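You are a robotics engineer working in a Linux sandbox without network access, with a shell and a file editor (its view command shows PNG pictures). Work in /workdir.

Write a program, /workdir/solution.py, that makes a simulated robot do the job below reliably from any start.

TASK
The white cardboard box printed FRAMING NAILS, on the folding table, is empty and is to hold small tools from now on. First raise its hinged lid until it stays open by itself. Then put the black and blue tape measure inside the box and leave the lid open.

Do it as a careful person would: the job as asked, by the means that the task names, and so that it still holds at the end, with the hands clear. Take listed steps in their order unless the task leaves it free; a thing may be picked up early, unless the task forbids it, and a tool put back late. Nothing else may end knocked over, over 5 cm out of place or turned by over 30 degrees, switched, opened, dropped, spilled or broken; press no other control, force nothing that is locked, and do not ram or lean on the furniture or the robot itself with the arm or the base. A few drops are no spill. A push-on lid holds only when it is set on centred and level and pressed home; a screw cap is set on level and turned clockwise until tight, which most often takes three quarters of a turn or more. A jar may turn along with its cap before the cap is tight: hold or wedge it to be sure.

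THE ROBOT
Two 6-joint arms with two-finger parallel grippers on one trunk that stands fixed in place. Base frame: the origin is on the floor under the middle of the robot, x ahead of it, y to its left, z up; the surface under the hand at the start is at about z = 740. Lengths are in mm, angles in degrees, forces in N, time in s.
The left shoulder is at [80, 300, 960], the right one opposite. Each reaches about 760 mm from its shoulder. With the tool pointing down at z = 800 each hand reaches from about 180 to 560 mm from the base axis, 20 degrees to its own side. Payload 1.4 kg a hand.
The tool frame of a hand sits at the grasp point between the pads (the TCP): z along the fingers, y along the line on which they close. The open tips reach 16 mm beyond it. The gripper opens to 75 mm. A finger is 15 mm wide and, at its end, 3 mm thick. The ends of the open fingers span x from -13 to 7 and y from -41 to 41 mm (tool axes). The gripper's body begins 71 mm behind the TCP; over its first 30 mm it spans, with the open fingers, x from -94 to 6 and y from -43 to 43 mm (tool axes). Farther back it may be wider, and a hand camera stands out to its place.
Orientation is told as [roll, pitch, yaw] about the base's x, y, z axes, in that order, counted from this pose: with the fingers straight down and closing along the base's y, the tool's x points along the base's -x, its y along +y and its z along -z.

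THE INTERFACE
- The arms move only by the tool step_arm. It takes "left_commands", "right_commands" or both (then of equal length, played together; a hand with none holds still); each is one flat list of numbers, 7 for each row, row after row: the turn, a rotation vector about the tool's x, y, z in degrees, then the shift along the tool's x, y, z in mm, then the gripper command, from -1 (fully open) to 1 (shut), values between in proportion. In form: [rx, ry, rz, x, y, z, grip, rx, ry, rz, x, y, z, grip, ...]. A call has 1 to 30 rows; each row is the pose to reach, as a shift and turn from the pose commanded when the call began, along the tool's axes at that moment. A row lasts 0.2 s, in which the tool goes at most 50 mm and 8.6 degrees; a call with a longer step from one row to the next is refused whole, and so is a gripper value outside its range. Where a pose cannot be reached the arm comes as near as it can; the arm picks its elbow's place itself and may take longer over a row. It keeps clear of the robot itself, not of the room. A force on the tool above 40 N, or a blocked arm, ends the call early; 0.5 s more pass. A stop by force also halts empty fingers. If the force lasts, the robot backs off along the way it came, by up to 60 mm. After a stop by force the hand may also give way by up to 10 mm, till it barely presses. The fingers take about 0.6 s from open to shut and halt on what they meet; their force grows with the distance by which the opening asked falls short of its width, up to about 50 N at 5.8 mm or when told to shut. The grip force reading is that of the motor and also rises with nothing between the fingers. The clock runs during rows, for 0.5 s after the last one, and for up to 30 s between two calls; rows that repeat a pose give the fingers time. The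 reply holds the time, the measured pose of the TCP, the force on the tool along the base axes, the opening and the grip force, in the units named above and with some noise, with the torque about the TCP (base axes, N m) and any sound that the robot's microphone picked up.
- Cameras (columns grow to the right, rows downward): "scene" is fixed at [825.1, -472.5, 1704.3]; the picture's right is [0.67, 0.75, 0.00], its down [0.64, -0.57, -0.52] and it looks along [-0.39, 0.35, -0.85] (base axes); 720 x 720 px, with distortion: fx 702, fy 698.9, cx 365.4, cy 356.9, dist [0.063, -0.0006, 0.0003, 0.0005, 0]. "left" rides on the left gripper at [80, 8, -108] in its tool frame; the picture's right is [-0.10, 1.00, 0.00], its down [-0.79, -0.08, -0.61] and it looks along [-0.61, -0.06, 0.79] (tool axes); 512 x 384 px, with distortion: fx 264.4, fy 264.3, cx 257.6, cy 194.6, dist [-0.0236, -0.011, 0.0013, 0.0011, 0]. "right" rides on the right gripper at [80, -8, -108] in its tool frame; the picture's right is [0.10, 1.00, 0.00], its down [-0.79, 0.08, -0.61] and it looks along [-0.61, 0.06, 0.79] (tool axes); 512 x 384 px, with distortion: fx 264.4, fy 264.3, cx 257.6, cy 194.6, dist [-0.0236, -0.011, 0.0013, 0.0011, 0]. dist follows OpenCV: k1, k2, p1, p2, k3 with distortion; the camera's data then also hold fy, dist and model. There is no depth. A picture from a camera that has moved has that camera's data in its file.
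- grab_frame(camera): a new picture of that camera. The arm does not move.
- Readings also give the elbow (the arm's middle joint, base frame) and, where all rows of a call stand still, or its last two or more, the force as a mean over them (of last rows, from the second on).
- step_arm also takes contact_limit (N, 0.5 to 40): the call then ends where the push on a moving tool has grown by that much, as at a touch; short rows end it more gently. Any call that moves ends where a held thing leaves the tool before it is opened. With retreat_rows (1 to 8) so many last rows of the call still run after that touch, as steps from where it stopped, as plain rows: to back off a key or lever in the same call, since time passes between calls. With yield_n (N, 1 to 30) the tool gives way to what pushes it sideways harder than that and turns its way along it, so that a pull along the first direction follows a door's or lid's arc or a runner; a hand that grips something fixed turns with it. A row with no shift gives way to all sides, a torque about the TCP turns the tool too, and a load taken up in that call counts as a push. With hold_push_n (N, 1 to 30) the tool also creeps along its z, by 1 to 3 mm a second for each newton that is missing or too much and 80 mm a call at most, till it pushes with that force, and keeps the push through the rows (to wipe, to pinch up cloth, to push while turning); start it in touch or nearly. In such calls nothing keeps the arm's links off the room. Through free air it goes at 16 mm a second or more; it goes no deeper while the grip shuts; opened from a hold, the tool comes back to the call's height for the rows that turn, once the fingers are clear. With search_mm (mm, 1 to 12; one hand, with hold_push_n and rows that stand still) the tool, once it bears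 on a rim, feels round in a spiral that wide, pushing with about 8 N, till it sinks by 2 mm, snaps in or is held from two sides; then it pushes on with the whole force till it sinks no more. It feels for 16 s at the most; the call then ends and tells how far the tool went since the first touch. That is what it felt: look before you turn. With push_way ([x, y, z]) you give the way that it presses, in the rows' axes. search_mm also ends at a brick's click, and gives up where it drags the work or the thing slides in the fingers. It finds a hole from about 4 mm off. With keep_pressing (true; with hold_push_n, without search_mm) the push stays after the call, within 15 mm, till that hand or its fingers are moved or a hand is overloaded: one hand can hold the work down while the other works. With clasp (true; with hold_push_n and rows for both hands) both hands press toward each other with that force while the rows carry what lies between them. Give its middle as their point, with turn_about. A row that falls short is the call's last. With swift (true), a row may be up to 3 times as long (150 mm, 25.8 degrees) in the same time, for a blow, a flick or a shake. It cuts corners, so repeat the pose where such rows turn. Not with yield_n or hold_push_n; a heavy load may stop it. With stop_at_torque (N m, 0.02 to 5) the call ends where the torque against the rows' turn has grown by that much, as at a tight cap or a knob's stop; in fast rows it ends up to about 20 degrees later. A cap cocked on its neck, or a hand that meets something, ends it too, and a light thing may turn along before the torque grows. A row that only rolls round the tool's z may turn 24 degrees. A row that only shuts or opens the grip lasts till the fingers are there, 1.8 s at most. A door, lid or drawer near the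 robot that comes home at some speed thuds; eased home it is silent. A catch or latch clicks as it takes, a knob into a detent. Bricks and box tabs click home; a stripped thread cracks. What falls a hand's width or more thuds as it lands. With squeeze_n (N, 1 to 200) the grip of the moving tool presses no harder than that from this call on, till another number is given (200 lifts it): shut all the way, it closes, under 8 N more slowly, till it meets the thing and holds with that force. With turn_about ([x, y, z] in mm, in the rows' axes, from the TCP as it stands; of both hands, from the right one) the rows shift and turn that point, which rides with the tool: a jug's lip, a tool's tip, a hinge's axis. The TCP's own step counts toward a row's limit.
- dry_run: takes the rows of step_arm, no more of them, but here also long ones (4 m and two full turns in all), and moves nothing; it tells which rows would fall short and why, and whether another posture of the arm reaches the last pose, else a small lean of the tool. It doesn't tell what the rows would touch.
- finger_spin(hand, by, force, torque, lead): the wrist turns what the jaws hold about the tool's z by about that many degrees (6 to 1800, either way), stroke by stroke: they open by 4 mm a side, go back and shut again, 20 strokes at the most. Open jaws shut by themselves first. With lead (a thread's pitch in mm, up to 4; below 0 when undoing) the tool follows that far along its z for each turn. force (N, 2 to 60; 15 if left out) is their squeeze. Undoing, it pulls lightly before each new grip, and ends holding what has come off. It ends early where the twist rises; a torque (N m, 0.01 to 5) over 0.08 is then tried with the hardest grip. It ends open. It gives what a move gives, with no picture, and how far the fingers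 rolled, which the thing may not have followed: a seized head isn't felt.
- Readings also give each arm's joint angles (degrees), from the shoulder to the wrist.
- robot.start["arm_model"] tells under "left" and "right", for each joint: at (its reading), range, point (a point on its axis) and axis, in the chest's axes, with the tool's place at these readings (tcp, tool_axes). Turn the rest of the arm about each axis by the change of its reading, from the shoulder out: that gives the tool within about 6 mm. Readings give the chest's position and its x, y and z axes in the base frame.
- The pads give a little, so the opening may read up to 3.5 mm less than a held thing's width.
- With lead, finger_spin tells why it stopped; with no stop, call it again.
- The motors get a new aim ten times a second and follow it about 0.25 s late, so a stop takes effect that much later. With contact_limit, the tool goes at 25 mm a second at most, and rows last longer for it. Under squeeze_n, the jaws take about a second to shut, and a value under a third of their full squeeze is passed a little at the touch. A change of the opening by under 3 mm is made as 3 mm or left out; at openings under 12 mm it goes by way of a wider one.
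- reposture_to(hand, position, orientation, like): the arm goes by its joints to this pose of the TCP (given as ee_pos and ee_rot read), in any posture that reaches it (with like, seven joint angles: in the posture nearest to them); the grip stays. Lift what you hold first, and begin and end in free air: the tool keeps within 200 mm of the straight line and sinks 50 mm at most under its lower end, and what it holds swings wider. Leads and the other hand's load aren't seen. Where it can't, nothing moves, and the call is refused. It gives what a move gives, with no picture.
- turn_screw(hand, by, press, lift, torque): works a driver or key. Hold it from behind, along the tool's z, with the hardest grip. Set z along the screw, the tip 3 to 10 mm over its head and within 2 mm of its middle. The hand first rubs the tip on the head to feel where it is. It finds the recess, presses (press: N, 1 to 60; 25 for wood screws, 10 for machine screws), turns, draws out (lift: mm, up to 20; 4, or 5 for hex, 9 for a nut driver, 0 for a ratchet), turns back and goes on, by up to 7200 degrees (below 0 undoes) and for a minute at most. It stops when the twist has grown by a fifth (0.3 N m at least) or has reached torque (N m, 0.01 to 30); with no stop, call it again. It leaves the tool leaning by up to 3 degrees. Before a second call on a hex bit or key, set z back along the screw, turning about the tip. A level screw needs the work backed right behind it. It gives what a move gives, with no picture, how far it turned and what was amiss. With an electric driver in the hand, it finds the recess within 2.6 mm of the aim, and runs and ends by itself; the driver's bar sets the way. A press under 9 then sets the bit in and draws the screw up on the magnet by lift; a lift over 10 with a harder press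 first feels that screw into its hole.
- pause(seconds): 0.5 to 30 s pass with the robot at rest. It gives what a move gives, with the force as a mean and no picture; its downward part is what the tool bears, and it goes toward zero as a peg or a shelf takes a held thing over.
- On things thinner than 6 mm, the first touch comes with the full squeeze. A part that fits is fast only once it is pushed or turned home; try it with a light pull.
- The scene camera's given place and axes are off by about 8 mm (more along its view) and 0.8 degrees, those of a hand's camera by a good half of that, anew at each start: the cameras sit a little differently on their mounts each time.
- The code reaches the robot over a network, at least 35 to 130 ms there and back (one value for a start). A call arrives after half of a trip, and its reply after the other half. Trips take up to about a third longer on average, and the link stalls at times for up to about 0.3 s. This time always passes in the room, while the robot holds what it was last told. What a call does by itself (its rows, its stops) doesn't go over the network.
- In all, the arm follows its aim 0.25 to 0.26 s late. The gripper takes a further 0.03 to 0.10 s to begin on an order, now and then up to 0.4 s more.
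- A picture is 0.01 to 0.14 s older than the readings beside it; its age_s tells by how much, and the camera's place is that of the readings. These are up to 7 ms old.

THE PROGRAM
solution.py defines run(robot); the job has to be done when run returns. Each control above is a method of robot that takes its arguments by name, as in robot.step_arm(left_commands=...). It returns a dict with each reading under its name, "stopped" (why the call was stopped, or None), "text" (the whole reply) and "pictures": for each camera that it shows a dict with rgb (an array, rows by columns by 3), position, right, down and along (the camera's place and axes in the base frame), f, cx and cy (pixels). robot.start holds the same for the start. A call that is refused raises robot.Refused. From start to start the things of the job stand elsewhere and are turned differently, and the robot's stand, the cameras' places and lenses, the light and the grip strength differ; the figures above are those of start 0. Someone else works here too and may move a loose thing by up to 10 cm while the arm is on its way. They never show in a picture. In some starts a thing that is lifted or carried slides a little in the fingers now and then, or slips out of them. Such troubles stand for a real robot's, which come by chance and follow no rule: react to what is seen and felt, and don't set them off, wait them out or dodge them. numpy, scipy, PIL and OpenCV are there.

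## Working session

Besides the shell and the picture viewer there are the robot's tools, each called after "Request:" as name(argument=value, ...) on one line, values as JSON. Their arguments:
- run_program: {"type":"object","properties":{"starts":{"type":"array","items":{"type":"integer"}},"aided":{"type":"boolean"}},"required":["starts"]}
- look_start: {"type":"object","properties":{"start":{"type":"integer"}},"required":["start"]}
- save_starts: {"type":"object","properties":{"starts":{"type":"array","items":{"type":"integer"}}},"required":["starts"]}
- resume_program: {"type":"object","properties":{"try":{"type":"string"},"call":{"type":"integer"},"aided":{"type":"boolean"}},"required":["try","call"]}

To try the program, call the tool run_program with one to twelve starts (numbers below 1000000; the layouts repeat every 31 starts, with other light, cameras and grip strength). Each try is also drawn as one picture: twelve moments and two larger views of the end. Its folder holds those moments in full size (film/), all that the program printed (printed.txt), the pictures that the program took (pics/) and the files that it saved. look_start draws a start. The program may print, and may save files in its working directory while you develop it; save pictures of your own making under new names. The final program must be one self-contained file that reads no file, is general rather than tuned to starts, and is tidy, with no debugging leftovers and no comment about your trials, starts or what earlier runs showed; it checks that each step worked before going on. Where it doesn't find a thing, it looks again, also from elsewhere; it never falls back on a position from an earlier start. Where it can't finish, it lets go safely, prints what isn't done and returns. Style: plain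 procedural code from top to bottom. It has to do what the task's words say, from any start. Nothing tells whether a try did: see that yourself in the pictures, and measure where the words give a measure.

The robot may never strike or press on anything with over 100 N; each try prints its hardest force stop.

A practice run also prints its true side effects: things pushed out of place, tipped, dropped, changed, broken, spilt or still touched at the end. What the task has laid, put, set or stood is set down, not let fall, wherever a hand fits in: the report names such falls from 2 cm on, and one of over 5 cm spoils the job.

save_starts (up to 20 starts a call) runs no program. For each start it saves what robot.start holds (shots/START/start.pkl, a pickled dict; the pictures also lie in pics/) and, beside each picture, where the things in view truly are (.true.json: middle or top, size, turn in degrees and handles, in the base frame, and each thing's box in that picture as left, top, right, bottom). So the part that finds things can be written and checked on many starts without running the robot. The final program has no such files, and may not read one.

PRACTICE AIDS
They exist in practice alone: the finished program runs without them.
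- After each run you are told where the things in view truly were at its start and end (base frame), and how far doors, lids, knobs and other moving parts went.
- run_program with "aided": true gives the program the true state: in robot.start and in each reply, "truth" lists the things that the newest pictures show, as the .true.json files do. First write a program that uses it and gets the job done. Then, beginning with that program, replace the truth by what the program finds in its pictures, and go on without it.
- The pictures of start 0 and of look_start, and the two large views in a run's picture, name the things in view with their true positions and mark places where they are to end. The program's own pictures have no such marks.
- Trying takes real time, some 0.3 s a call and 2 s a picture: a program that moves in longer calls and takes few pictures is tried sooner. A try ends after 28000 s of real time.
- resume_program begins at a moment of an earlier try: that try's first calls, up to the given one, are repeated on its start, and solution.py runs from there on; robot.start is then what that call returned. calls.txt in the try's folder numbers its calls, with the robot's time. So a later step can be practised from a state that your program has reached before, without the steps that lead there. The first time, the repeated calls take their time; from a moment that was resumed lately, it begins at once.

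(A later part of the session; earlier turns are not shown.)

Request:
run_program(starts=[47,50,36,44,52,54,59,60,61,78,84,65], aided=true)

```text
start 47: the program ran to its end; ended at 87 s after 48 calls; force stops 0; side effects: none; picture: runs/015_start47/film.png
truly, at the start (base frame, mm): framing nail box lid middle [484.0, 139.0, 826.0], turned to -0.0 degrees (shut 0.0, open 125.0); tape measure middle [224.0, 311.0, 773.0], turned 93.0 degrees; framing nail box middle [484.0, 138.0, 782.0], turned -165.0 degrees; blue water beaker middle [343.0, 612.0, 870.0], turned 135.0 degrees; two-inch lag screw middle [621.0, 571.0, 831.0], turned 49.0 degrees; three-inch lag screw middle [620.0, 548.0, 750.0], turned 141.0 degrees; hammer middle [279.0, 520.0, 756.0], turned 139.0 degrees; short lag screw tub middle [651.0, 573.0, 856.0], turned 132.0 degrees; two-inch lag screw middle [649.0, 565.0, 831.0], turned -136.0 degrees; short lag screw tub lid middle [654.0, 576.0, 897.0], turned to -0.0 degrees (shut 0.0, open 115.0); long lag screw tub lid middle [653.0, 576.0, 816.0], turned to -0.0 degrees (shut 0.0, open 115.0); three-inch lag screw middle [648.0, 560.0, 750.0], turned -37.0 degrees; long lag screw tub middle [651.0, 573.0, 775.0], turned 139.0 degrees; three-inch lag screw middle [661.0, 591.0, 750.0], turned -20.0 degrees; contractor bag box middle [774.0, 484.0, 800.0], turned 135.0 degrees
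truly, at the end (base frame, mm): framing nail box lid middle [516.0, 19.0, 895.0], turned to 119.7 degrees (shut 0.0, open 125.0); tape measure middle [468.0, 116.0, 776.0], turned -75.0 degrees; framing nail box inside top [485.0, 137.0, 743.0], turned -165.0 degrees; blue water beaker middle [343.0, 612.0, 870.0], turned 135.0 degrees; hammer middle [279.0, 520.0, 756.0], turned 139.0 degrees; two-inch lag screw middle [621.0, 571.0, 831.0], turned 49.0 degrees; short lag screw tub lid middle [654.0, 576.0, 897.0], turned to -0.0 degrees (shut 0.0, open 115.0)
truly, parts that move: framing nail box lid turns from 0 (shut) to 125 (open) degrees: -0 at the start, -0 to 119.7 on the way, 119.7 at the end; short lag screw tub lid turns from 0 (shut) to 115 (open) degrees: -0 at the start, -0 to -0 on the way, -0 at the end; long lag screw tub lid turns from 0 (shut) to 115 (open) degrees: -0 at the start, -0 to -0 on the way, -0 at the end; black tool case lid turns from 0 (shut) to 115 (open) degrees: -0 at the start, -0 to -0 on the way, -0 at the end
The lid is open and the tape measure is in the box.

start 50: the program ran to its end; ended at 95 s after 57 calls; force stops 0; side effects: none; picture: runs/015_start50/film.png
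truly, at the start (base frame, mm): framing nail box lid middle [426.0, -101.0, 826.0], turned to -0.0 degrees (shut 0.0, open 125.0); tape measure middle [438.0, 155.0, 773.0], turned 29.0 degrees; hammer middle [565.0, 220.0, 756.0], turned 94.0 degrees; framing nail box middle [427.0, -100.0, 782.0], turned -22.0 degrees; blue water beaker middle [675.0, 240.0, 870.0], turned 90.0 degrees; battery charger middle [375.0, 570.0, 779.0], turned 98.0 degrees; black tool case lid middle [618.0, -555.0, 933.0], turned to -0.0 degrees (shut 0.0, open 115.0); black tool case middle [615.0, -555.0, 832.0], turned 87.0 degrees; battery pack middle [539.0, 603.0, 766.0], turned 110.0 degrees; ear defenders middle [690.0, 550.0, 781.0], turned 170.0 degrees; spirit level middle [750.0, -550.0, 854.0], turned 91.0 degrees
truly, at the end (base frame, mm): framing nail box lid middle [474.0, 13.0, 895.0], turned to 120.1 degrees (shut 0.0, open 125.0); tape measure middle [403.0, -81.0, 776.0], turned -25.0 degrees; black tool case lid middle [618.0, -555.0, 933.0], turned to -0.0 degrees (shut 0.0, open 115.0); black tool case middle [615.0, -555.0, 832.0], turned 87.0 degrees
truly, parts that move: framing nail box lid turns from 0 (shut) to 125 (open) degrees: -0 at the start, -0 to 120.1 on the way, 120.1 at the end; black tool case lid turns from 0 (shut) to 115 (open) degrees: -0 at the start, -0 to -0 on the way, -0 at the end; short lag screw tub lid turns from 0 (shut) to 115 (open) degrees: -0 at the start, -0 to -0 on the way, -0 at the end; long lag screw tub lid turns from 0 (shut) to 115 (open) degrees: -0 at the start, -0 to -0 on the way, -0 at the end
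The lid is open and the tape measure is in the box.

start 36: the program ran to its end; ended at 90 s after 46 calls; force stops 0; side effects: none; picture: runs/015_start36/film.png
truly, at the start (base frame, mm): framing nail box lid middle [373.0, -247.0, 826.0], turned to -0.0 degrees (shut 0.0, open 125.0); tape measure middle [448.0, 91.0, 773.0], turned -37.0 degrees; framing nail box middle [374.0, -246.0, 782.0], turned -24.0 degrees; battery charger middle [375.0, 470.0, 779.0], turned 98.0 degrees; hammer middle [565.0, 120.0, 756.0], turned 94.0 degrees; battery pack middle [539.0, 503.0, 766.0], turned 110.0 degrees; blue water beaker middle [675.0, 140.0, 870.0], turned 90.0 degrees; ear defenders middle [690.0, 450.0, 781.0], turned 170.0 degrees; black tool case middle [615.0, -655.0, 832.0], turned 87.0 degrees
truly, at the end (base frame, mm): framing nail box lid middle [423.0, -137.0, 897.0], turned to 117.5 degrees (shut 0.0, open 125.0); tape measure middle [402.0, -236.0, 776.0], turned 57.0 degrees; battery charger middle [375.0, 470.0, 779.0], turned 98.0 degrees; framing nail box middle [374.0, -245.0, 782.0], turned -25.0 degrees; battery pack middle [539.0, 503.0, 766.0], turned 110.0 degrees; black tool case lid middle [618.0, -655.0, 933.0], turned to -0.0 degrees (shut 0.0, open 115.0)
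truly, parts that move: framing nail box lid turns from 0 (shut) to 125 (open) degrees: -0 at the start, -0 to 117.5 on the way, 117.5 at the end; black tool case lid turns from 0 (shut) to 115 (open) degrees: -0 at the start, -0 to -0 on the way, -0 at the end
The lid is open and the tape measure is in the box.

start 44: the program ran to its end; ended at 144 s after 66 calls; force stops 0; side effects: nail box was pushed out of place; picture: runs/015_start44/film.png
truly, at the start (base frame, mm): framing nail box lid middle [474.0, -105.0, 826.0], turned to -0.0 degrees (shut 0.0, open 125.0); tape measure middle [343.0, 59.0, 773.0], turned -104.0 degrees; hammer middle [565.0, 170.0, 756.0], turned 94.0 degrees; framing nail box middle [474.0, -103.0, 782.0], turned 3.0 degrees; battery charger middle [375.0, 520.0, 779.0], turned 98.0 degrees; blue water beaker middle [675.0, 190.0, 870.0], turned 90.0 degrees; battery pack middle [539.0, 553.0, 766.0], turned 110.0 degrees; black tool case lid middle [618.0, -605.0, 933.0], turned to -0.0 degrees (shut 0.0, open 115.0); black tool case middle [615.0, -605.0, 832.0], turned 87.0 degrees; ear defenders middle [690.0, 500.0, 781.0], turned 170.0 degrees
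truly, at the end (base frame, mm): framing nail box lid middle [420.0, -79.0, 895.0], turned to 120.3 degrees (shut 0.0, open 125.0); tape measure middle [447.0, -215.0, 776.0], turned -79.0 degrees; framing nail box inside top [481.0, -185.0, 743.0], turned 30.0 degrees; battery charger middle [375.0, 520.0, 779.0], turned 98.0 degrees; black tool case lid middle [618.0, -605.0, 933.0], turned to -0.0 degrees (shut 0.0, open 115.0); battery pack middle [539.0, 553.0, 766.0], turned 110.0 degrees; black tool case middle [615.0, -605.0, 832.0], turned 87.0 degrees
truly, parts that move: framing nail box lid turns from 0 (shut) to 125 (open) degrees: -0 at the start, -0 to 123 on the way, 120.3 at the end; black tool case lid turns from 0 (shut) to 115 (open) degrees: -0 at the start, -0 to -0 on the way, -0 at the end; short lag screw tub lid turns from 0 (shut) to 115 (open) degrees: -0 at the start, -0 to -0 on the way, -0 at the end; long lag screw tub lid turns from 0 (shut) to 115 (open) degrees: -0 at the start, -0 to -0 on the way, -0 at the end
The lid is open and the tape measure is in the box.

start 52: the program ran to its end; ended at 94 s after 47 calls; force stops 0; side effects: none; picture: runs/015_start52/film.png
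truly, at the start (base frame, mm): framing nail box lid middle [466.0, -124.0, 826.0], turned to -0.0 degrees (shut 0.0, open 125.0); tape measure middle [659.0, 164.0, 773.0], turned 34.0 degrees; framing nail box middle [465.0, -126.0, 782.0], turned 156.0 degrees; black tool case lid middle [363.0, -582.0, 933.0], turned to -0.0 degrees (shut 0.0, open 115.0); black tool case middle [361.0, -580.0, 832.0], turned 42.0 degrees; spirit level middle [460.0, -672.0, 854.0], turned 46.0 degrees; level rest block middle [456.0, -675.0, 784.0], turned 46.0 degrees; battery pack middle [608.0, -669.0, 790.0], turned -45.0 degrees
truly, at the end (base frame, mm): framing nail box lid middle [416.0, -240.0, 896.0], turned to 119.3 degrees (shut 0.0, open 125.0); tape measure middle [426.0, -101.0, 776.0], turned -30.0 degrees; black tool case lid middle [363.0, -582.0, 933.0], turned to -0.0 degrees (shut 0.0, open 115.0); black tool case middle [361.0, -580.0, 832.0], turned 42.0 degrees; lag screw case lid middle [143.0, -759.0, 1012.0], turned to -0.0 degrees (shut 0.0, open 115.0); lag screw case middle [141.0, -757.0, 963.0], turned 41.0 degrees; cordless drill chuck middle [337.0, -795.0, 950.0], turned to 0.0 degrees (shut 0.0, open 360.0); spirit level middle [460.0, -672.0, 854.0], turned 46.0 degrees; parts organiser lid middle [126.0, -790.0, 916.0], turned to -0.0 degrees (shut 0.0, open 115.0); level rest block middle [456.0, -675.0, 784.0], turned 46.0 degrees; parts organiser middle [124.0, -788.0, 825.0], turned 48.0 degrees; cordless drill middle [315.0, -891.0, 886.0], turned 77.0 degrees
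truly, parts that move: framing nail box lid turns from 0 (shut) to 125 (open) degrees: -0 at the start, -0 to 119.3 on the way, 119.3 at the end; black tool case lid turns from 0 (shut) to 115 (open) degrees: -0 at the start, -0 to -0 on the way, -0 at the end; lag screw case lid turns from 0 (shut) to 115 (open) degrees: -0 at the start, -0 to -0 on the way, -0 at the end; cordless drill chuck turns from 0 (shut) to 360 (open) degrees: 0 at the start, 0 to 0 on the way, 0 at the end; parts organiser lid turns from 0 (shut) to 115 (open) degrees: -0 at the start, -0 to -0 on the way, -0 at the end
The lid is open and the tape measure is in the box.

start 54: the program ran to its end; ended at 154 s after 76 calls; force stops 0; side effects: none; picture: runs/015_start54/film.png
truly, at the start (base frame, mm): framing nail box lid middle [585.0, -124.0, 826.0], turned to -0.0 degrees (shut 0.0, open 125.0); tape measure middle [436.0, 313.0, 773.0], turned -82.0 degrees; hammer middle [565.0, 270.0, 756.0], turned 94.0 degrees; blue water beaker middle [675.0, 290.0, 870.0], turned 90.0 degrees; framing nail box middle [584.0, -125.0, 782.0], turned 142.0 degrees; black tool case lid middle [618.0, -505.0, 933.0], turned to -0.0 degrees (shut 0.0, open 115.0); black tool case middle [615.0, -505.0, 832.0], turned 87.0 degrees; battery charger middle [375.0, 620.0, 779.0], turned 98.0 degrees; battery pack middle [539.0, 653.0, 766.0], turned 110.0 degrees; spirit level middle [750.0, -500.0, 854.0], turned 91.0 degrees; level rest block middle [750.0, -505.0, 784.0], turned 91.0 degrees
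truly, at the end (base frame, mm): framing nail box lid middle [508.0, -225.0, 895.0], turned to 120.2 degrees (shut 0.0, open 125.0); tape measure middle [538.0, -108.0, 776.0], turned -21.0 degrees; framing nail box inside top [585.0, -129.0, 743.0], turned 141.0 degrees; battery charger middle [375.0, 620.0, 779.0], turned 98.0 degrees; black tool case lid middle [618.0, -505.0, 933.0], turned to -0.0 degrees (shut 0.0, open 115.0); black tool case middle [615.0, -505.0, 832.0], turned 87.0 degrees; hammer middle [565.0, 270.0, 756.0], turned 94.0 degrees
truly, parts that move: framing nail box lid turns from 0 (shut) to 125 (open) degrees: -0 at the start, -0 to 120.2 on the way, 120.2 at the end; black tool case lid turns from 0 (shut) to 115 (open) degrees: -0 at the start, -0 to -0 on the way, -0 at the end; short lag screw tub lid turns from 0 (shut) to 115 (open) degrees: -0 at the start, -0 to -0 on the way, -0 at the end; long lag screw tub lid turns from 0 (shut) to 115 (open) degrees: -0 at the start, -0 to -0 on the way, -0 at the end
The lid is open and the tape measure is in the box.

start 59: the program ran to its end; ended at 92 s after 45 calls; force stops 0; side effects: none; picture: runs/015_start59/film.png
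truly, at the start (base frame, mm): framing nail box lid middle [466.0, -146.0, 826.0], turned to -0.0 degrees (shut 0.0, open 125.0); tape measure middle [435.0, 98.0, 773.0], turned 33.0 degrees; framing nail box middle [466.0, -148.0, 782.0], turned -170.0 degrees; hammer middle [565.0, 220.0, 756.0], turned 94.0 degrees; blue water beaker middle [675.0, 240.0, 870.0], turned 90.0 degrees; battery charger middle [375.0, 570.0, 779.0], turned 98.0 degrees; black tool case lid middle [618.0, -555.0, 933.0], turned to -0.0 degrees (shut 0.0, open 115.0); black tool case middle [615.0, -555.0, 832.0], turned 87.0 degrees; battery pack middle [539.0, 603.0, 766.0], turned 110.0 degrees; ear defenders middle [690.0, 550.0, 781.0], turned 170.0 degrees; level rest block middle [750.0, -555.0, 784.0], turned 91.0 degrees
truly, at the end (base frame, mm): framing nail box lid middle [488.0, -273.0, 897.0], turned to 117.6 degrees (shut 0.0, open 125.0); tape measure middle [458.0, -161.0, 776.0], turned -58.0 degrees; framing nail box inside top [468.0, -156.0, 743.0], turned -170.0 degrees; black tool case lid middle [618.0, -555.0, 933.0], turned to -0.0 degrees (shut 0.0, open 115.0); black tool case middle [615.0, -555.0, 832.0], turned 87.0 degrees
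truly, parts that move: framing nail box lid turns from 0 (shut) to 125 (open) degrees: -0 at the start, -0 to 117.6 on the way, 117.6 at the end; black tool case lid turns from 0 (shut) to 115 (open) degrees: -0 at the start, -0 to -0 on the way, -0 at the end; short lag screw tub lid turns from 0 (shut) to 115 (open) degrees: -0 at the start, -0 to -0 on the way, -0 at the end; long lag screw tub lid turns from 0 (shut) to 115 (open) degrees: -0 at the start, -0 to -0 on the way, -0 at the end
The lid is open and the tape measure is in the box.

start 60: the program ran to its end; ended at 86 s after 41 calls; force stops 0; side effects: none; picture: runs/015_start60/film.png
truly, at the start (base frame, mm): framing nail box lid middle [408.0, -176.0, 826.0], turned to -0.0 degrees (shut 0.0, open 125.0); tape measure middle [440.0, 182.0, 773.0], turned -10.0 degrees; framing nail box middle [410.0, -176.0, 782.0], turned -93.0 degrees; hammer middle [565.0, 220.0, 756.0], turned 94.0 degrees; blue water beaker middle [675.0, 240.0, 870.0], turned 90.0 degrees; battery charger middle [375.0, 570.0, 779.0], turned 98.0 degrees; black tool case lid middle [618.0, -555.0, 933.0], turned to -0.0 degrees (shut 0.0, open 115.0); black tool case middle [615.0, -555.0, 832.0], turned 87.0 degrees; battery pack middle [539.0, 603.0, 766.0], turned 110.0 degrees; ear defenders middle [690.0, 550.0, 781.0], turned 170.0 degrees; level rest block middle [750.0, -555.0, 784.0], turned 91.0 degrees
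truly, at the end (base frame, mm): framing nail box lid middle [531.0, -181.0, 896.0], turned to 118.4 degrees (shut 0.0, open 125.0); tape measure middle [411.0, -137.0, 776.0], turned -33.0 degrees; framing nail box inside top [411.0, -176.0, 743.0], turned -93.0 degrees; battery charger middle [375.0, 570.0, 779.0], turned 98.0 degrees; black tool case lid middle [618.0, -555.0, 933.0], turned to -0.0 degrees (shut 0.0, open 115.0); framing nail box middle [411.0, -176.0, 782.0], turned -93.0 degrees; black tool case middle [615.0, -555.0, 832.0], turned 87.0 degrees
truly, parts that move: framing nail box lid turns from 0 (shut) to 125 (open) degrees: -0 at the start, -0 to 118.4 on the way, 118.4 at the end; black tool case lid turns from 0 (shut) to 115 (open) degrees: -0 at the start, -0 to -0 on the way, -0 at the end; short lag screw tub lid turns from 0 (shut) to 115 (open) degrees: -0 at the start, -0 to -0 on the way, -0 at the end; long lag screw tub lid turns from 0 (shut) to 115 (open) degrees: -0 at the start, -0 to -0 on the way, -0 at the end
The lid is open and the tape measure is in the box.

start 61: the program ran to its end; ended at 93 s after 44 calls; force stops 0; side effects: none; picture: runs/015_start61/film.png
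truly, at the start (base frame, mm): framing nail box lid middle [519.0, -174.0, 826.0], turned to -0.0 degrees (shut 0.0, open 125.0); tape measure middle [355.0, 162.0, 773.0], turned -106.0 degrees; hammer middle [515.0, 170.0, 756.0], turned 94.0 degrees; framing nail box middle [521.0, -174.0, 782.0], turned -92.0 degrees; battery charger middle [325.0, 520.0, 779.0], turned 98.0 degrees; blue water beaker middle [625.0, 190.0, 870.0], turned 90.0 degrees; battery pack middle [489.0, 553.0, 766.0], turned 110.0 degrees; black tool case lid middle [568.0, -605.0, 933.0], turned to -0.0 degrees (shut 0.0, open 115.0); black tool case middle [565.0, -605.0, 832.0], turned 87.0 degrees; ear defenders middle [640.0, 500.0, 781.0], turned 170.0 degrees; spirit level middle [700.0, -600.0, 854.0], turned 91.0 degrees; level rest block middle [700.0, -605.0, 784.0], turned 91.0 degrees; two-inch lag screw middle [790.0, -92.0, 831.0], turned 2.0 degrees
truly, at the end (base frame, mm): framing nail box lid middle [643.0, -178.0, 896.0], turned to 118.2 degrees (shut 0.0, open 125.0); tape measure middle [527.0, -198.0, 776.0], turned 178.0 degrees; framing nail box inside top [523.0, -173.0, 743.0], turned -93.0 degrees; battery charger middle [325.0, 520.0, 779.0], turned 98.0 degrees; black tool case lid middle [568.0, -605.0, 933.0], turned to -0.0 degrees (shut 0.0, open 115.0); battery pack middle [489.0, 553.0, 766.0], turned 110.0 degrees; black tool case middle [565.0, -605.0, 832.0], turned 87.0 degrees; hammer middle [515.0, 170.0, 756.0], turned 94.0 degrees
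truly, parts that move: framing nail box lid turns from 0 (shut) to 125 (open) degrees: -0 at the start, -0 to 118.2 on the way, 118.2 at the end; black tool case lid turns from 0 (shut) to 115 (open) degrees: -0 at the start, -0 to -0 on the way, -0 at the end; short lag screw tub lid turns from 0 (shut) to 115 (open) degrees: -0 at the start, -0 to -0 on the way, -0 at the end; long lag screw tub lid turns from 0 (shut) to 115 (open) degrees: -0 at the start, -0 to -0 on the way, -0 at the end
The lid is open and the tape measure is in the box.

start 78: the program ran to its end; ended at 193 s after 105 calls; force stops 0; side effects: none; picture: runs/015_start78/film.png
truly, at the start (base frame, mm): framing nail box lid middle [484.0, 139.0, 826.0], turned to -0.0 degrees (shut 0.0, open 125.0); tape measure middle [224.0, 311.0, 773.0], turned 93.0 degrees; framing nail box middle [484.0, 138.0, 782.0], turned -165.0 degrees; blue water beaker middle [343.0, 612.0, 870.0], turned 135.0 degrees; two-inch lag screw middle [659.0, 529.0, 831.0], turned 47.0 degrees; two-inch lag screw middle [621.0, 571.0, 831.0], turned 49.0 degrees; three-inch lag screw middle [620.0, 548.0, 750.0], turned 141.0 degrees; hammer middle [279.0, 520.0, 756.0], turned 139.0 degrees; short lag screw tub middle [651.0, 573.0, 856.0], turned 132.0 degrees; two-inch lag screw middle [649.0, 565.0, 831.0], turned -136.0 degrees; short lag screw tub lid middle [654.0, 576.0, 897.0], turned to -0.0 degrees (shut 0.0, open 115.0); long lag screw tub lid middle [653.0, 576.0, 816.0], turned to -0.0 degrees (shut 0.0, open 115.0); three-inch lag screw middle [648.0, 560.0, 750.0], turned -37.0 degrees; long lag screw tub middle [651.0, 573.0, 775.0], turned 139.0 degrees; three-inch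 lag screw middle [661.0, 591.0, 750.0], turned -20.0 degrees; contractor bag box middle [774.0, 484.0, 800.0], turned 135.0 degrees
truly, at the end (base frame, mm): framing nail box lid middle [517.0, 18.0, 895.0], turned to 120.3 degrees (shut 0.0, open 125.0); tape measure middle [506.0, 114.0, 776.0], turned 107.0 degrees; framing nail box inside top [486.0, 136.0, 743.0], turned -165.0 degrees; blue water beaker middle [343.0, 612.0, 870.0], turned 135.0 degrees; hammer middle [279.0, 520.0, 756.0], turned 139.0 degrees; two-inch lag screw middle [621.0, 571.0, 831.0], turned 49.0 degrees
truly, parts that move: framing nail box lid turns from 0 (shut) to 125 (open) degrees: -0 at the start, -0 to 120.3 on the way, 120.3 at the end; short lag screw tub lid turns from 0 (shut) to 115 (open) degrees: -0 at the start, -0 to -0 on the way, -0 at the end; long lag screw tub lid turns from 0 (shut) to 115 (open) degrees: -0 at the start, -0 to -0 on the way, -0 at the end; black tool case lid turns from 0 (shut) to 115 (open) degrees: -0 at the start, -0 to -0 on the way, -0 at the end
The lid is open and the tape measure is in the box.

start 84: the program ran to its end; ended at 79 s after 45 calls; force stops 0; side effects: none; picture: runs/015_start84/film.png
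truly, at the start (base frame, mm): framing nail box lid middle [482.0, 149.0, 826.0], turned to -0.0 degrees (shut 0.0, open 125.0); tape measure middle [232.0, 232.0, 773.0], turned 72.0 degrees; framing nail box middle [482.0, 147.0, 782.0], turned 172.0 degrees; blue water beaker middle [378.0, 576.0, 870.0], turned 135.0 degrees; hammer middle [315.0, 484.0, 756.0], turned 139.0 degrees; two-inch lag screw middle [656.0, 536.0, 831.0], turned 49.0 degrees; two-inch lag screw middle [694.0, 494.0, 831.0], turned 47.0 degrees; three-inch lag screw middle [655.0, 513.0, 750.0], turned 141.0 degrees; short lag screw tub middle [686.0, 537.0, 856.0], turned 132.0 degrees; two-inch lag screw middle [684.0, 530.0, 831.0], turned -136.0 degrees; short lag screw tub lid middle [689.0, 540.0, 897.0], turned to -0.0 degrees (shut 0.0, open 115.0); long lag screw tub lid middle [689.0, 541.0, 816.0], turned to -0.0 degrees (shut 0.0, open 115.0); three-inch lag screw middle [683.0, 524.0, 750.0], turned -37.0 degrees; long lag screw tub middle [686.0, 537.0, 775.0], turned 139.0 degrees; three-inch lag screw middle [696.0, 555.0, 750.0], turned -20.0 degrees; contractor bag box middle [810.0, 449.0, 800.0], turned 135.0 degrees
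truly, at the end (base frame, mm): framing nail box lid middle [464.0, 27.0, 896.0], turned to 118.8 degrees (shut 0.0, open 125.0); tape measure middle [487.0, 163.0, 776.0], turned -17.0 degrees; blue water beaker middle [378.0, 576.0, 870.0], turned 135.0 degrees; hammer middle [315.0, 484.0, 756.0], turned 139.0 degrees; battery charger middle [-67.0, 598.0, 779.0], turned 143.0 degrees; battery pack middle [26.0, 737.0, 766.0], turned 155.0 degrees; ear defenders middle [170.0, 806.0, 781.0], turned -145.0 degrees
truly, parts that move: framing nail box lid turns from 0 (shut) to 125 (open) degrees: -0 at the start, -0 to 118.8 on the way, 118.8 at the end; short lag screw tub lid turns from 0 (shut) to 115 (open) degrees: -0 at the start, -0 to -0 on the way, -0 at the end; long lag screw tub lid turns from 0 (shut) to 115 (open) degrees: -0 at the start, -0 to -0 on the way, -0 at the end; black tool case lid turns from 0 (shut) to 115 (open) degrees: -0 at the start, -0 to -0 on the way, -0 at the end
The lid is open and the tape measure is in the box.

start 65: the program ran to its end; ended at 89 s after 49 calls; force stops 0; side effects: none; picture: runs/015_start65/film.png
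truly, at the start (base frame, mm): framing nail box lid middle [457.0, -205.0, 826.0], turned to -0.0 degrees (shut 0.0, open 125.0); tape measure middle [241.0, 88.0, 773.0], turned 74.0 degrees; framing nail box middle [457.0, -203.0, 782.0], turned 8.0 degrees; hammer middle [515.0, 170.0, 756.0], turned 94.0 degrees; blue water beaker middle [625.0, 190.0, 870.0], turned 90.0 degrees; battery charger middle [325.0, 520.0, 779.0], turned 98.0 degrees; battery pack middle [489.0, 553.0, 766.0], turned 110.0 degrees; black tool case lid middle [568.0, -605.0, 933.0], turned to -0.0 degrees (shut 0.0, open 115.0); black tool case middle [565.0, -605.0, 832.0], turned 87.0 degrees; ear defenders middle [640.0, 500.0, 781.0], turned 170.0 degrees; two-inch lag screw middle [790.0, -92.0, 831.0], turned 2.0 degrees
truly, at the end (base frame, mm): framing nail box lid middle [442.0, -73.0, 896.0], turned to 118.8 degrees (shut 0.0, open 125.0); tape measure middle [476.0, -190.0, 776.0], turned 13.0 degrees; battery charger middle [325.0, 520.0, 779.0], turned 98.0 degrees; black tool case lid middle [568.0, -605.0, 933.0], turned to -0.0 degrees (shut 0.0, open 115.0); battery pack middle [489.0, 553.0, 766.0], turned 110.0 degrees; black tool case middle [565.0, -605.0, 832.0], turned 87.0 degrees
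truly, parts that move: framing nail box lid turns from 0 (shut) to 125 (open) degrees: -0 at the start, -0 to 118.8 on the way, 118.8 at the end; black tool case lid turns from 0 (shut) to 115 (open) degrees: -0 at the start, -0 to -0 on the way, -0 at the end; short lag screw tub lid turns from 0 (shut) to 115 (open) degrees: -0 at the start, -0 to -0 on the way, -0 at the end; long lag screw tub lid turns from 0 (shut) to 115 (open) degrees: -0 at the start, -0 to -0 on the way, -0 at the end
The lid is open and the tape measure is in the box.
```

```bash
cd /workdir; cat runs/015_start44/log.txt | grep -v " down " | cut -c1-200; echo; cat runs/015_start78/log.txt | grep -v " down "| cut -c1-200; echo; grep " down " runs/015_start50/log.txt | cut -c1-150;  grep -l "REFUSED\|NO WAY" runs/015*/log.txt
```

```text
  0.0 box err [-14.  -8.] -0 lid 0 [84] | lid -0 shift [0. 0. 0.] 0 | tape [343.0, 59.0, 773.0] -104.0 1
  0.0 tape err [-14.  -8.   1.] -1 w30 score 1.44
  0.0 right lid plan 1.6 [ 0.4 33.4 46.4 44.   0.9]
  0.0 right lettering 77 off [12. 14.  0.] skew 6.9
  0.0 stay err [-14.  -8.] -0 lid 0 [84]
  0.0 stay err [-14.  -8.] -0 lid 0 [84]
  0.0 box err [-12.  -8.] 0 lid 120 [105.  42.] | lid 120 shift [ 0. -1.  0.] 0
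  0.0 tape err [-14.  -8.   1.] -1 w30 score 1.44
  0.0 right take 6.0 heading 87 tilt 0 lean 0 inside True
  0.0 tape err [ 1. 28.  6.] 4 w30 score 1.10 | lid 113 shift [0. 2. 0.] 1
  0.0 tape None | lid 123 shift [-7. 15.  0.] 6
  0.0 box err [-13.  -8.] -0 lid 56 [77. 32.] | lid 55 shift [-2. 83.  0.] 26
  0.0 tape err [-16. -14.   1.] 17 w30 score 0.89
  0.0 right lid plan 0.6 [ 0.  21.5 31.7 98.3  0.6]
  0.0 right lettering 84 off [ 8. 12.  0.] skew 6.4
  0.0 stay err [-13.  -8.] -0 lid 56 [75. 29.]
  0.0 stay err [-14.  -8.] -0 lid 56 [73. 34.]
  0.0 box err [-13. -10.] 0 lid 121 [115.  35.] | lid 120 shift [-2. 83.  0.] 26
  0.0 tape err [-14.  -7.   1.] -1 w30 score 1.45
  0.0 right take 2.6 heading 63 tilt 30 lean 0 inside True
  0.0 tape err [ 5. 24. 13.] 1 w30 score 1.17
  0.0 tape err [-1. 20. 14.] 6 w30 score 1.40
109.8 right gripped 31.7 err [1.6 5.1 5.3] | tape [346.0, 59.0, 774.0] -116.0 3
111.7 right put 0.6 inside True open 31.7 | tape [338.0, 50.0, 802.0] -116.0 5
111.7 stay err [-13.  -9.] 0 lid 121 [78. 32.] | tape [444.0, -216.0, 874.0] -79.0 11
131.7 right let go | tape [447.0, -215.0, 776.0] -79.0 1
131.7 tape err [ 5. 12. 11.] 4 w30 score 1.00
131.7 box err [-14. -10.] 0 lid 121 [106.  35.]
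131.7 end None

  0.0 box err [33. -9.] -1 lid 0 [84] | lid -0 shift [0. 0. 0.] 0 | tape [224.0, 311.0, 773.0] 93.0 1
  0.0 tape err [ 37. -10.   1.] -3 w30 score 0.81
  0.0 left lid plan 1.6 [ 0.6 23.4 45.5 41.6  0.7]
  0.0 left lettering 59 off [-35.   8.   9.] skew 3.6
  0.0 stay err [33. -9.] -1 lid 0 [84]
  0.0 stay err [33. -9.] -1 lid 0 [84]
  0.0 box err [34. -9.] -1 lid 120 [65. 18.] | lid 120 shift [ 0. -2.  0.] 0
  0.0 tape err [ 36. -10.   1.] -3 w30 score 0.84
  0.0 left take 1.4 heading 90 tilt 22 lean 0 inside True
  0.0 tape err [ -3. -17.   5.] 0 w30 score 1.35
  0.0 tape err [-4. -9. -1.] -2 w30 score 1.16
 52.8 left MISSED 0.6]
right_elbow: [-2.0, -237.0, 1200.9]
left joints allow a turn about the tool's z of: [170.0, 0.0]
chest position: [0.0, -0.0, 960.2]
chest axes: [[1.0, 0.0, 0.0], [0.0, 1.0, 0.0], [0.0, 0.0, 1.0]]
 54.1 left take 8.2 heading 296 tilt 8 lean -15 inside True
 54.1 tape err [-3. -7.  8.] 4 w30 score 1.19
 54.1 tape err [-3.  3. 12.] 6 w30 score 1.23
 68.9 left gripped 31.7 err [ 3.3 -1.2  1.7] | tape [220.0, 313.0, 776.0] 119.0 13
 71.3 left STOP stopped in row 4 (left hand): the held thing left the tool; the commanded pose is now the measured one | tape [213.0, 295.0, 773.0] 119.0 1
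 72.5 left LOST
 72.5 box err [34. -9.] -1 lid 120 [64. 18.]
 72.5 tape err [ 35. -14.   1.] 3 w30 score 1.05
 72.5 left take 1.9 heading 302 tilt 8 lean 0 inside True
 72.5 tape err [-4. -8.  5.] -2 w30 score 1.14
 72.5 tape err [-4. -5.  5.] -0 w30 score 1.20
 90.7 left MISSED 0.6]
right_elbow: [-2.0, -237.0, 1200.9]
left joints allow a turn about the tool's z of: [0.0, -40.0]
chest position: [0.0, -0.0, 960.2]
chest axes: [[1.0, 0.0, 0.0], [0.0, 1.0, 0.0], [0.0, 0.0, 1.0]]
 91.9 left take 8.8 heading 310 tilt -22 lean 0 inside False
 91.9 tape err [-9. -5. 11.] 1 w30 score 0.97
 91.9 tape err [-8. -3. 10.] 4 w30 score 1.07
101.9 left gripped 31.7 err [-2.3  1.8  0.3] | tape [210.0, 292.0, 774.0] 131.0 2
103.8 left put 4.9 inside False open 31.7 | tape [216.0, 289.0, 814.0] 131.0 3
103.8 stay err [34. -9.] -1 lid 120 [62. 18.] | tape [319.0, 312.0, 851.0] -107.0 4
119.1 left let go | tape [314.0, 281.0, 773.0] -107.0 1
119.1 tape err [ 3. -3. 11.] 2 w30 score 0.80
119.1 box err [34. -9.] -1 lid 120 [64. 18.]
119.1 tape err [ 33. -12.   1.] 5 w30 score 1.02
119.1 left take 0.7 heading 78 tilt 22 lean 0 inside True
119.1 tape err [-4. -3. -6.] 0 w30 score 1.39
119.1 tape err [ -5. -12.   4.] 4 w30 score 1.29
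140.2 left gripped 31.7 err [-0.6  0.7 -0.4] | tape [313.0, 282.0, 774.0] -106.0 1
141.8 left put 0.4 inside True open 31.7 | tape [305.0, 283.0, 814.0] -106.0 1
143.8 left STOP stopped in row 3 (left hand): the held thing left the tool; the commanded pose is now the measured one | tape [310.0, 275.0, 773.0] -101.0 1
145.2 left LOST
145.2 box err [34. -9.] -1 lid 120 [64. 18.]
145.2 tape err [ 33. -11.   1.] 1 w30 score 1.10
145.2 left take 0.7 heading 80 tilt 22 lean 0 inside True
145.2 tape err [ -4. -15.   5.] 1 w30 score 1.54
145.2 tape err [ -5. -13.   3.] -1 w30 score 1.36
161.4 left gripped 31.7 err [0.8 0.4 0. ] | tape [311.0, 276.0, 773.0] -101.0 0
163.1 left put 0.4 inside True open 31.7 | tape [304.0, 277.0, 814.0] -101.0 1
163.1 stay err [34. -8.] -0 lid 120 [41. 18.] | tape [503.0, 112.0, 875.0] 105.0 9
182.4 left let go | tape [506.0, 114.0, 776.0] 107.0 1
182.4 tape err [-5.  8. 10.] 4 w30 score 1.00
182.4 box err [34. -9.] -0 lid 120 [68. 19.]
182.4 end None

 66.6 left down 72.4 sunk 13.3 fz -2.2 | tape [401.0, -79.0, 832.0] -25.0 2
 67.4 left down 66.7 sunk 5.7 fz -3.1 | tape [402.0, -79.0, 825.0] -25.0 2
 68.2 left down 60.7 sunk 6.0 fz -2.4 | tape [402.0, -80.0, 820.0] -25.0 1
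 69.0 left down 59.8 sunk 0.9 fz -2.4 | tape [403.0, -81.0, 819.0] -25.0 1
 69.9 left down 56.1 sunk 3.7 fz -2.4 | tape [402.0, -79.0, 816.0] -25.0 2
 70.7 left down 51.7 sunk 4.4 fz -2.7 | tape [402.0, -79.0, 811.0] -25.0 2
 71.5 left down 43.6 sunk 8.1 fz -1.9 | tape [403.0, -81.0, 803.0] -25.0 1
 72.4 left down 37.8 sunk 5.8 fz -1.5 | tape [402.0, -80.0, 798.0] -25.0 2
 73.2 left down 34.3 sunk 3.5 fz -2.9 | tape [401.0, -78.0, 794.0] -25.0 2
 74.0 left down 33.8 sunk 0.5 fz -0.7 | tape [404.0, -82.0, 794.0] -25.0 1
 74.8 left down 29.7 sunk 4.1 fz -0.9 | tape [403.0, -81.0, 790.0] -25.0 1
 75.6 left down 21.5 sunk 8.2 fz -1.5 | tape [401.0, -78.0, 782.0] -25.0 2
 76.3 left down 18.9 sunk 2.6 fz -1.1 | tape [403.0, -80.0, 779.0] -25.0 2
 77.1 left down 17.1 sunk 1.8 fz 1.8 | tape [404.0, -81.0, 777.0] -25.0 1
 77.9 left down 16.8 sunk 0.3 fz 2.4 | tape [404.0, -81.0, 777.0] -26.0 1
 78.7 left down 16.1 sunk 0.7 fz 2.1 | tape [404.0, -81.0, 777.0] -25.0 1
```

View /workdir/runs/015_start44/film.png

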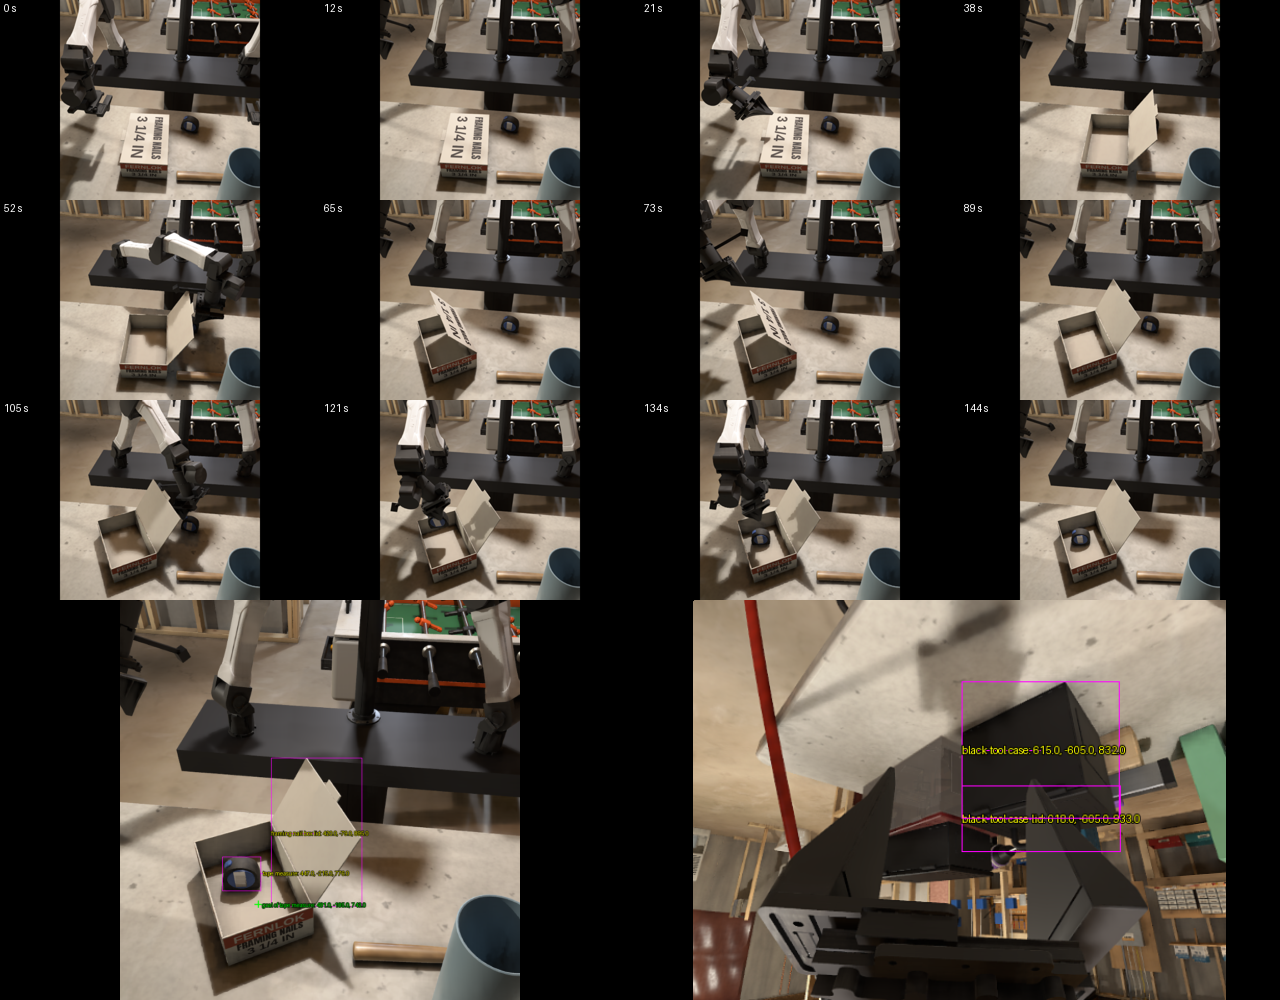

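```bash
cd /workdir && python - <<'EOF'
import glob,re,numpy as np
R=[]
for f in sorted(glob.glob('runs/01[0-5]_*/log.txt')):
    s=open(f).read()
    a=re.search(r'box err \[([^\]]*)\]',s); b=re.search(r'lettering (\d+) off \[([^\]]*)\] skew ([\d.]+)',s)
    if a and b: R.append([*map(float,a.group(1).split()),int(b.group(1)),*map(float,b.group(2).split()),float(b.group(3))])
R=np.array(R); print(len(R),'bias rms',R[:,:2].std(0).round(1),'max',np.hypot(*R[:,:2].T).max().round())
res=R[:,:2]+R[:,3:5]; print('after',res.mean(0).round(1),res.std(0).round(1),np.sort(np.hypot(*res.T)).round()[-8:])
print('counts',np.sort(R[:,2])[:10],'z',np.sort(R[:,5])[[0,1,-2,-1]],'skew',np.sort(R[:,6])[-6:])
EOF
grep -h "box err" runs/01[0-5]_*/log.txt | grep -o "shift.*" | tr -d '[]' | awk '{d=sqrt($2*$2+$3*$3); if (d>10) print d, $5}' | sort -n | tail
```

```text
41 bias rms [11.7 10.3] max 34.0
after [-1.5  0.4] [3.9 4.8] [ 8.  9.  9.  9.  9. 10. 15. 16.]
counts [59. 59. 61. 61. 61. 62. 63. 64. 64. 65.] z [-8. -7.  9. 13.] skew [4.9 5.4 5.6 6.9 6.9 7. ]
12.53 2
83.0241 26
83.0241 26
```

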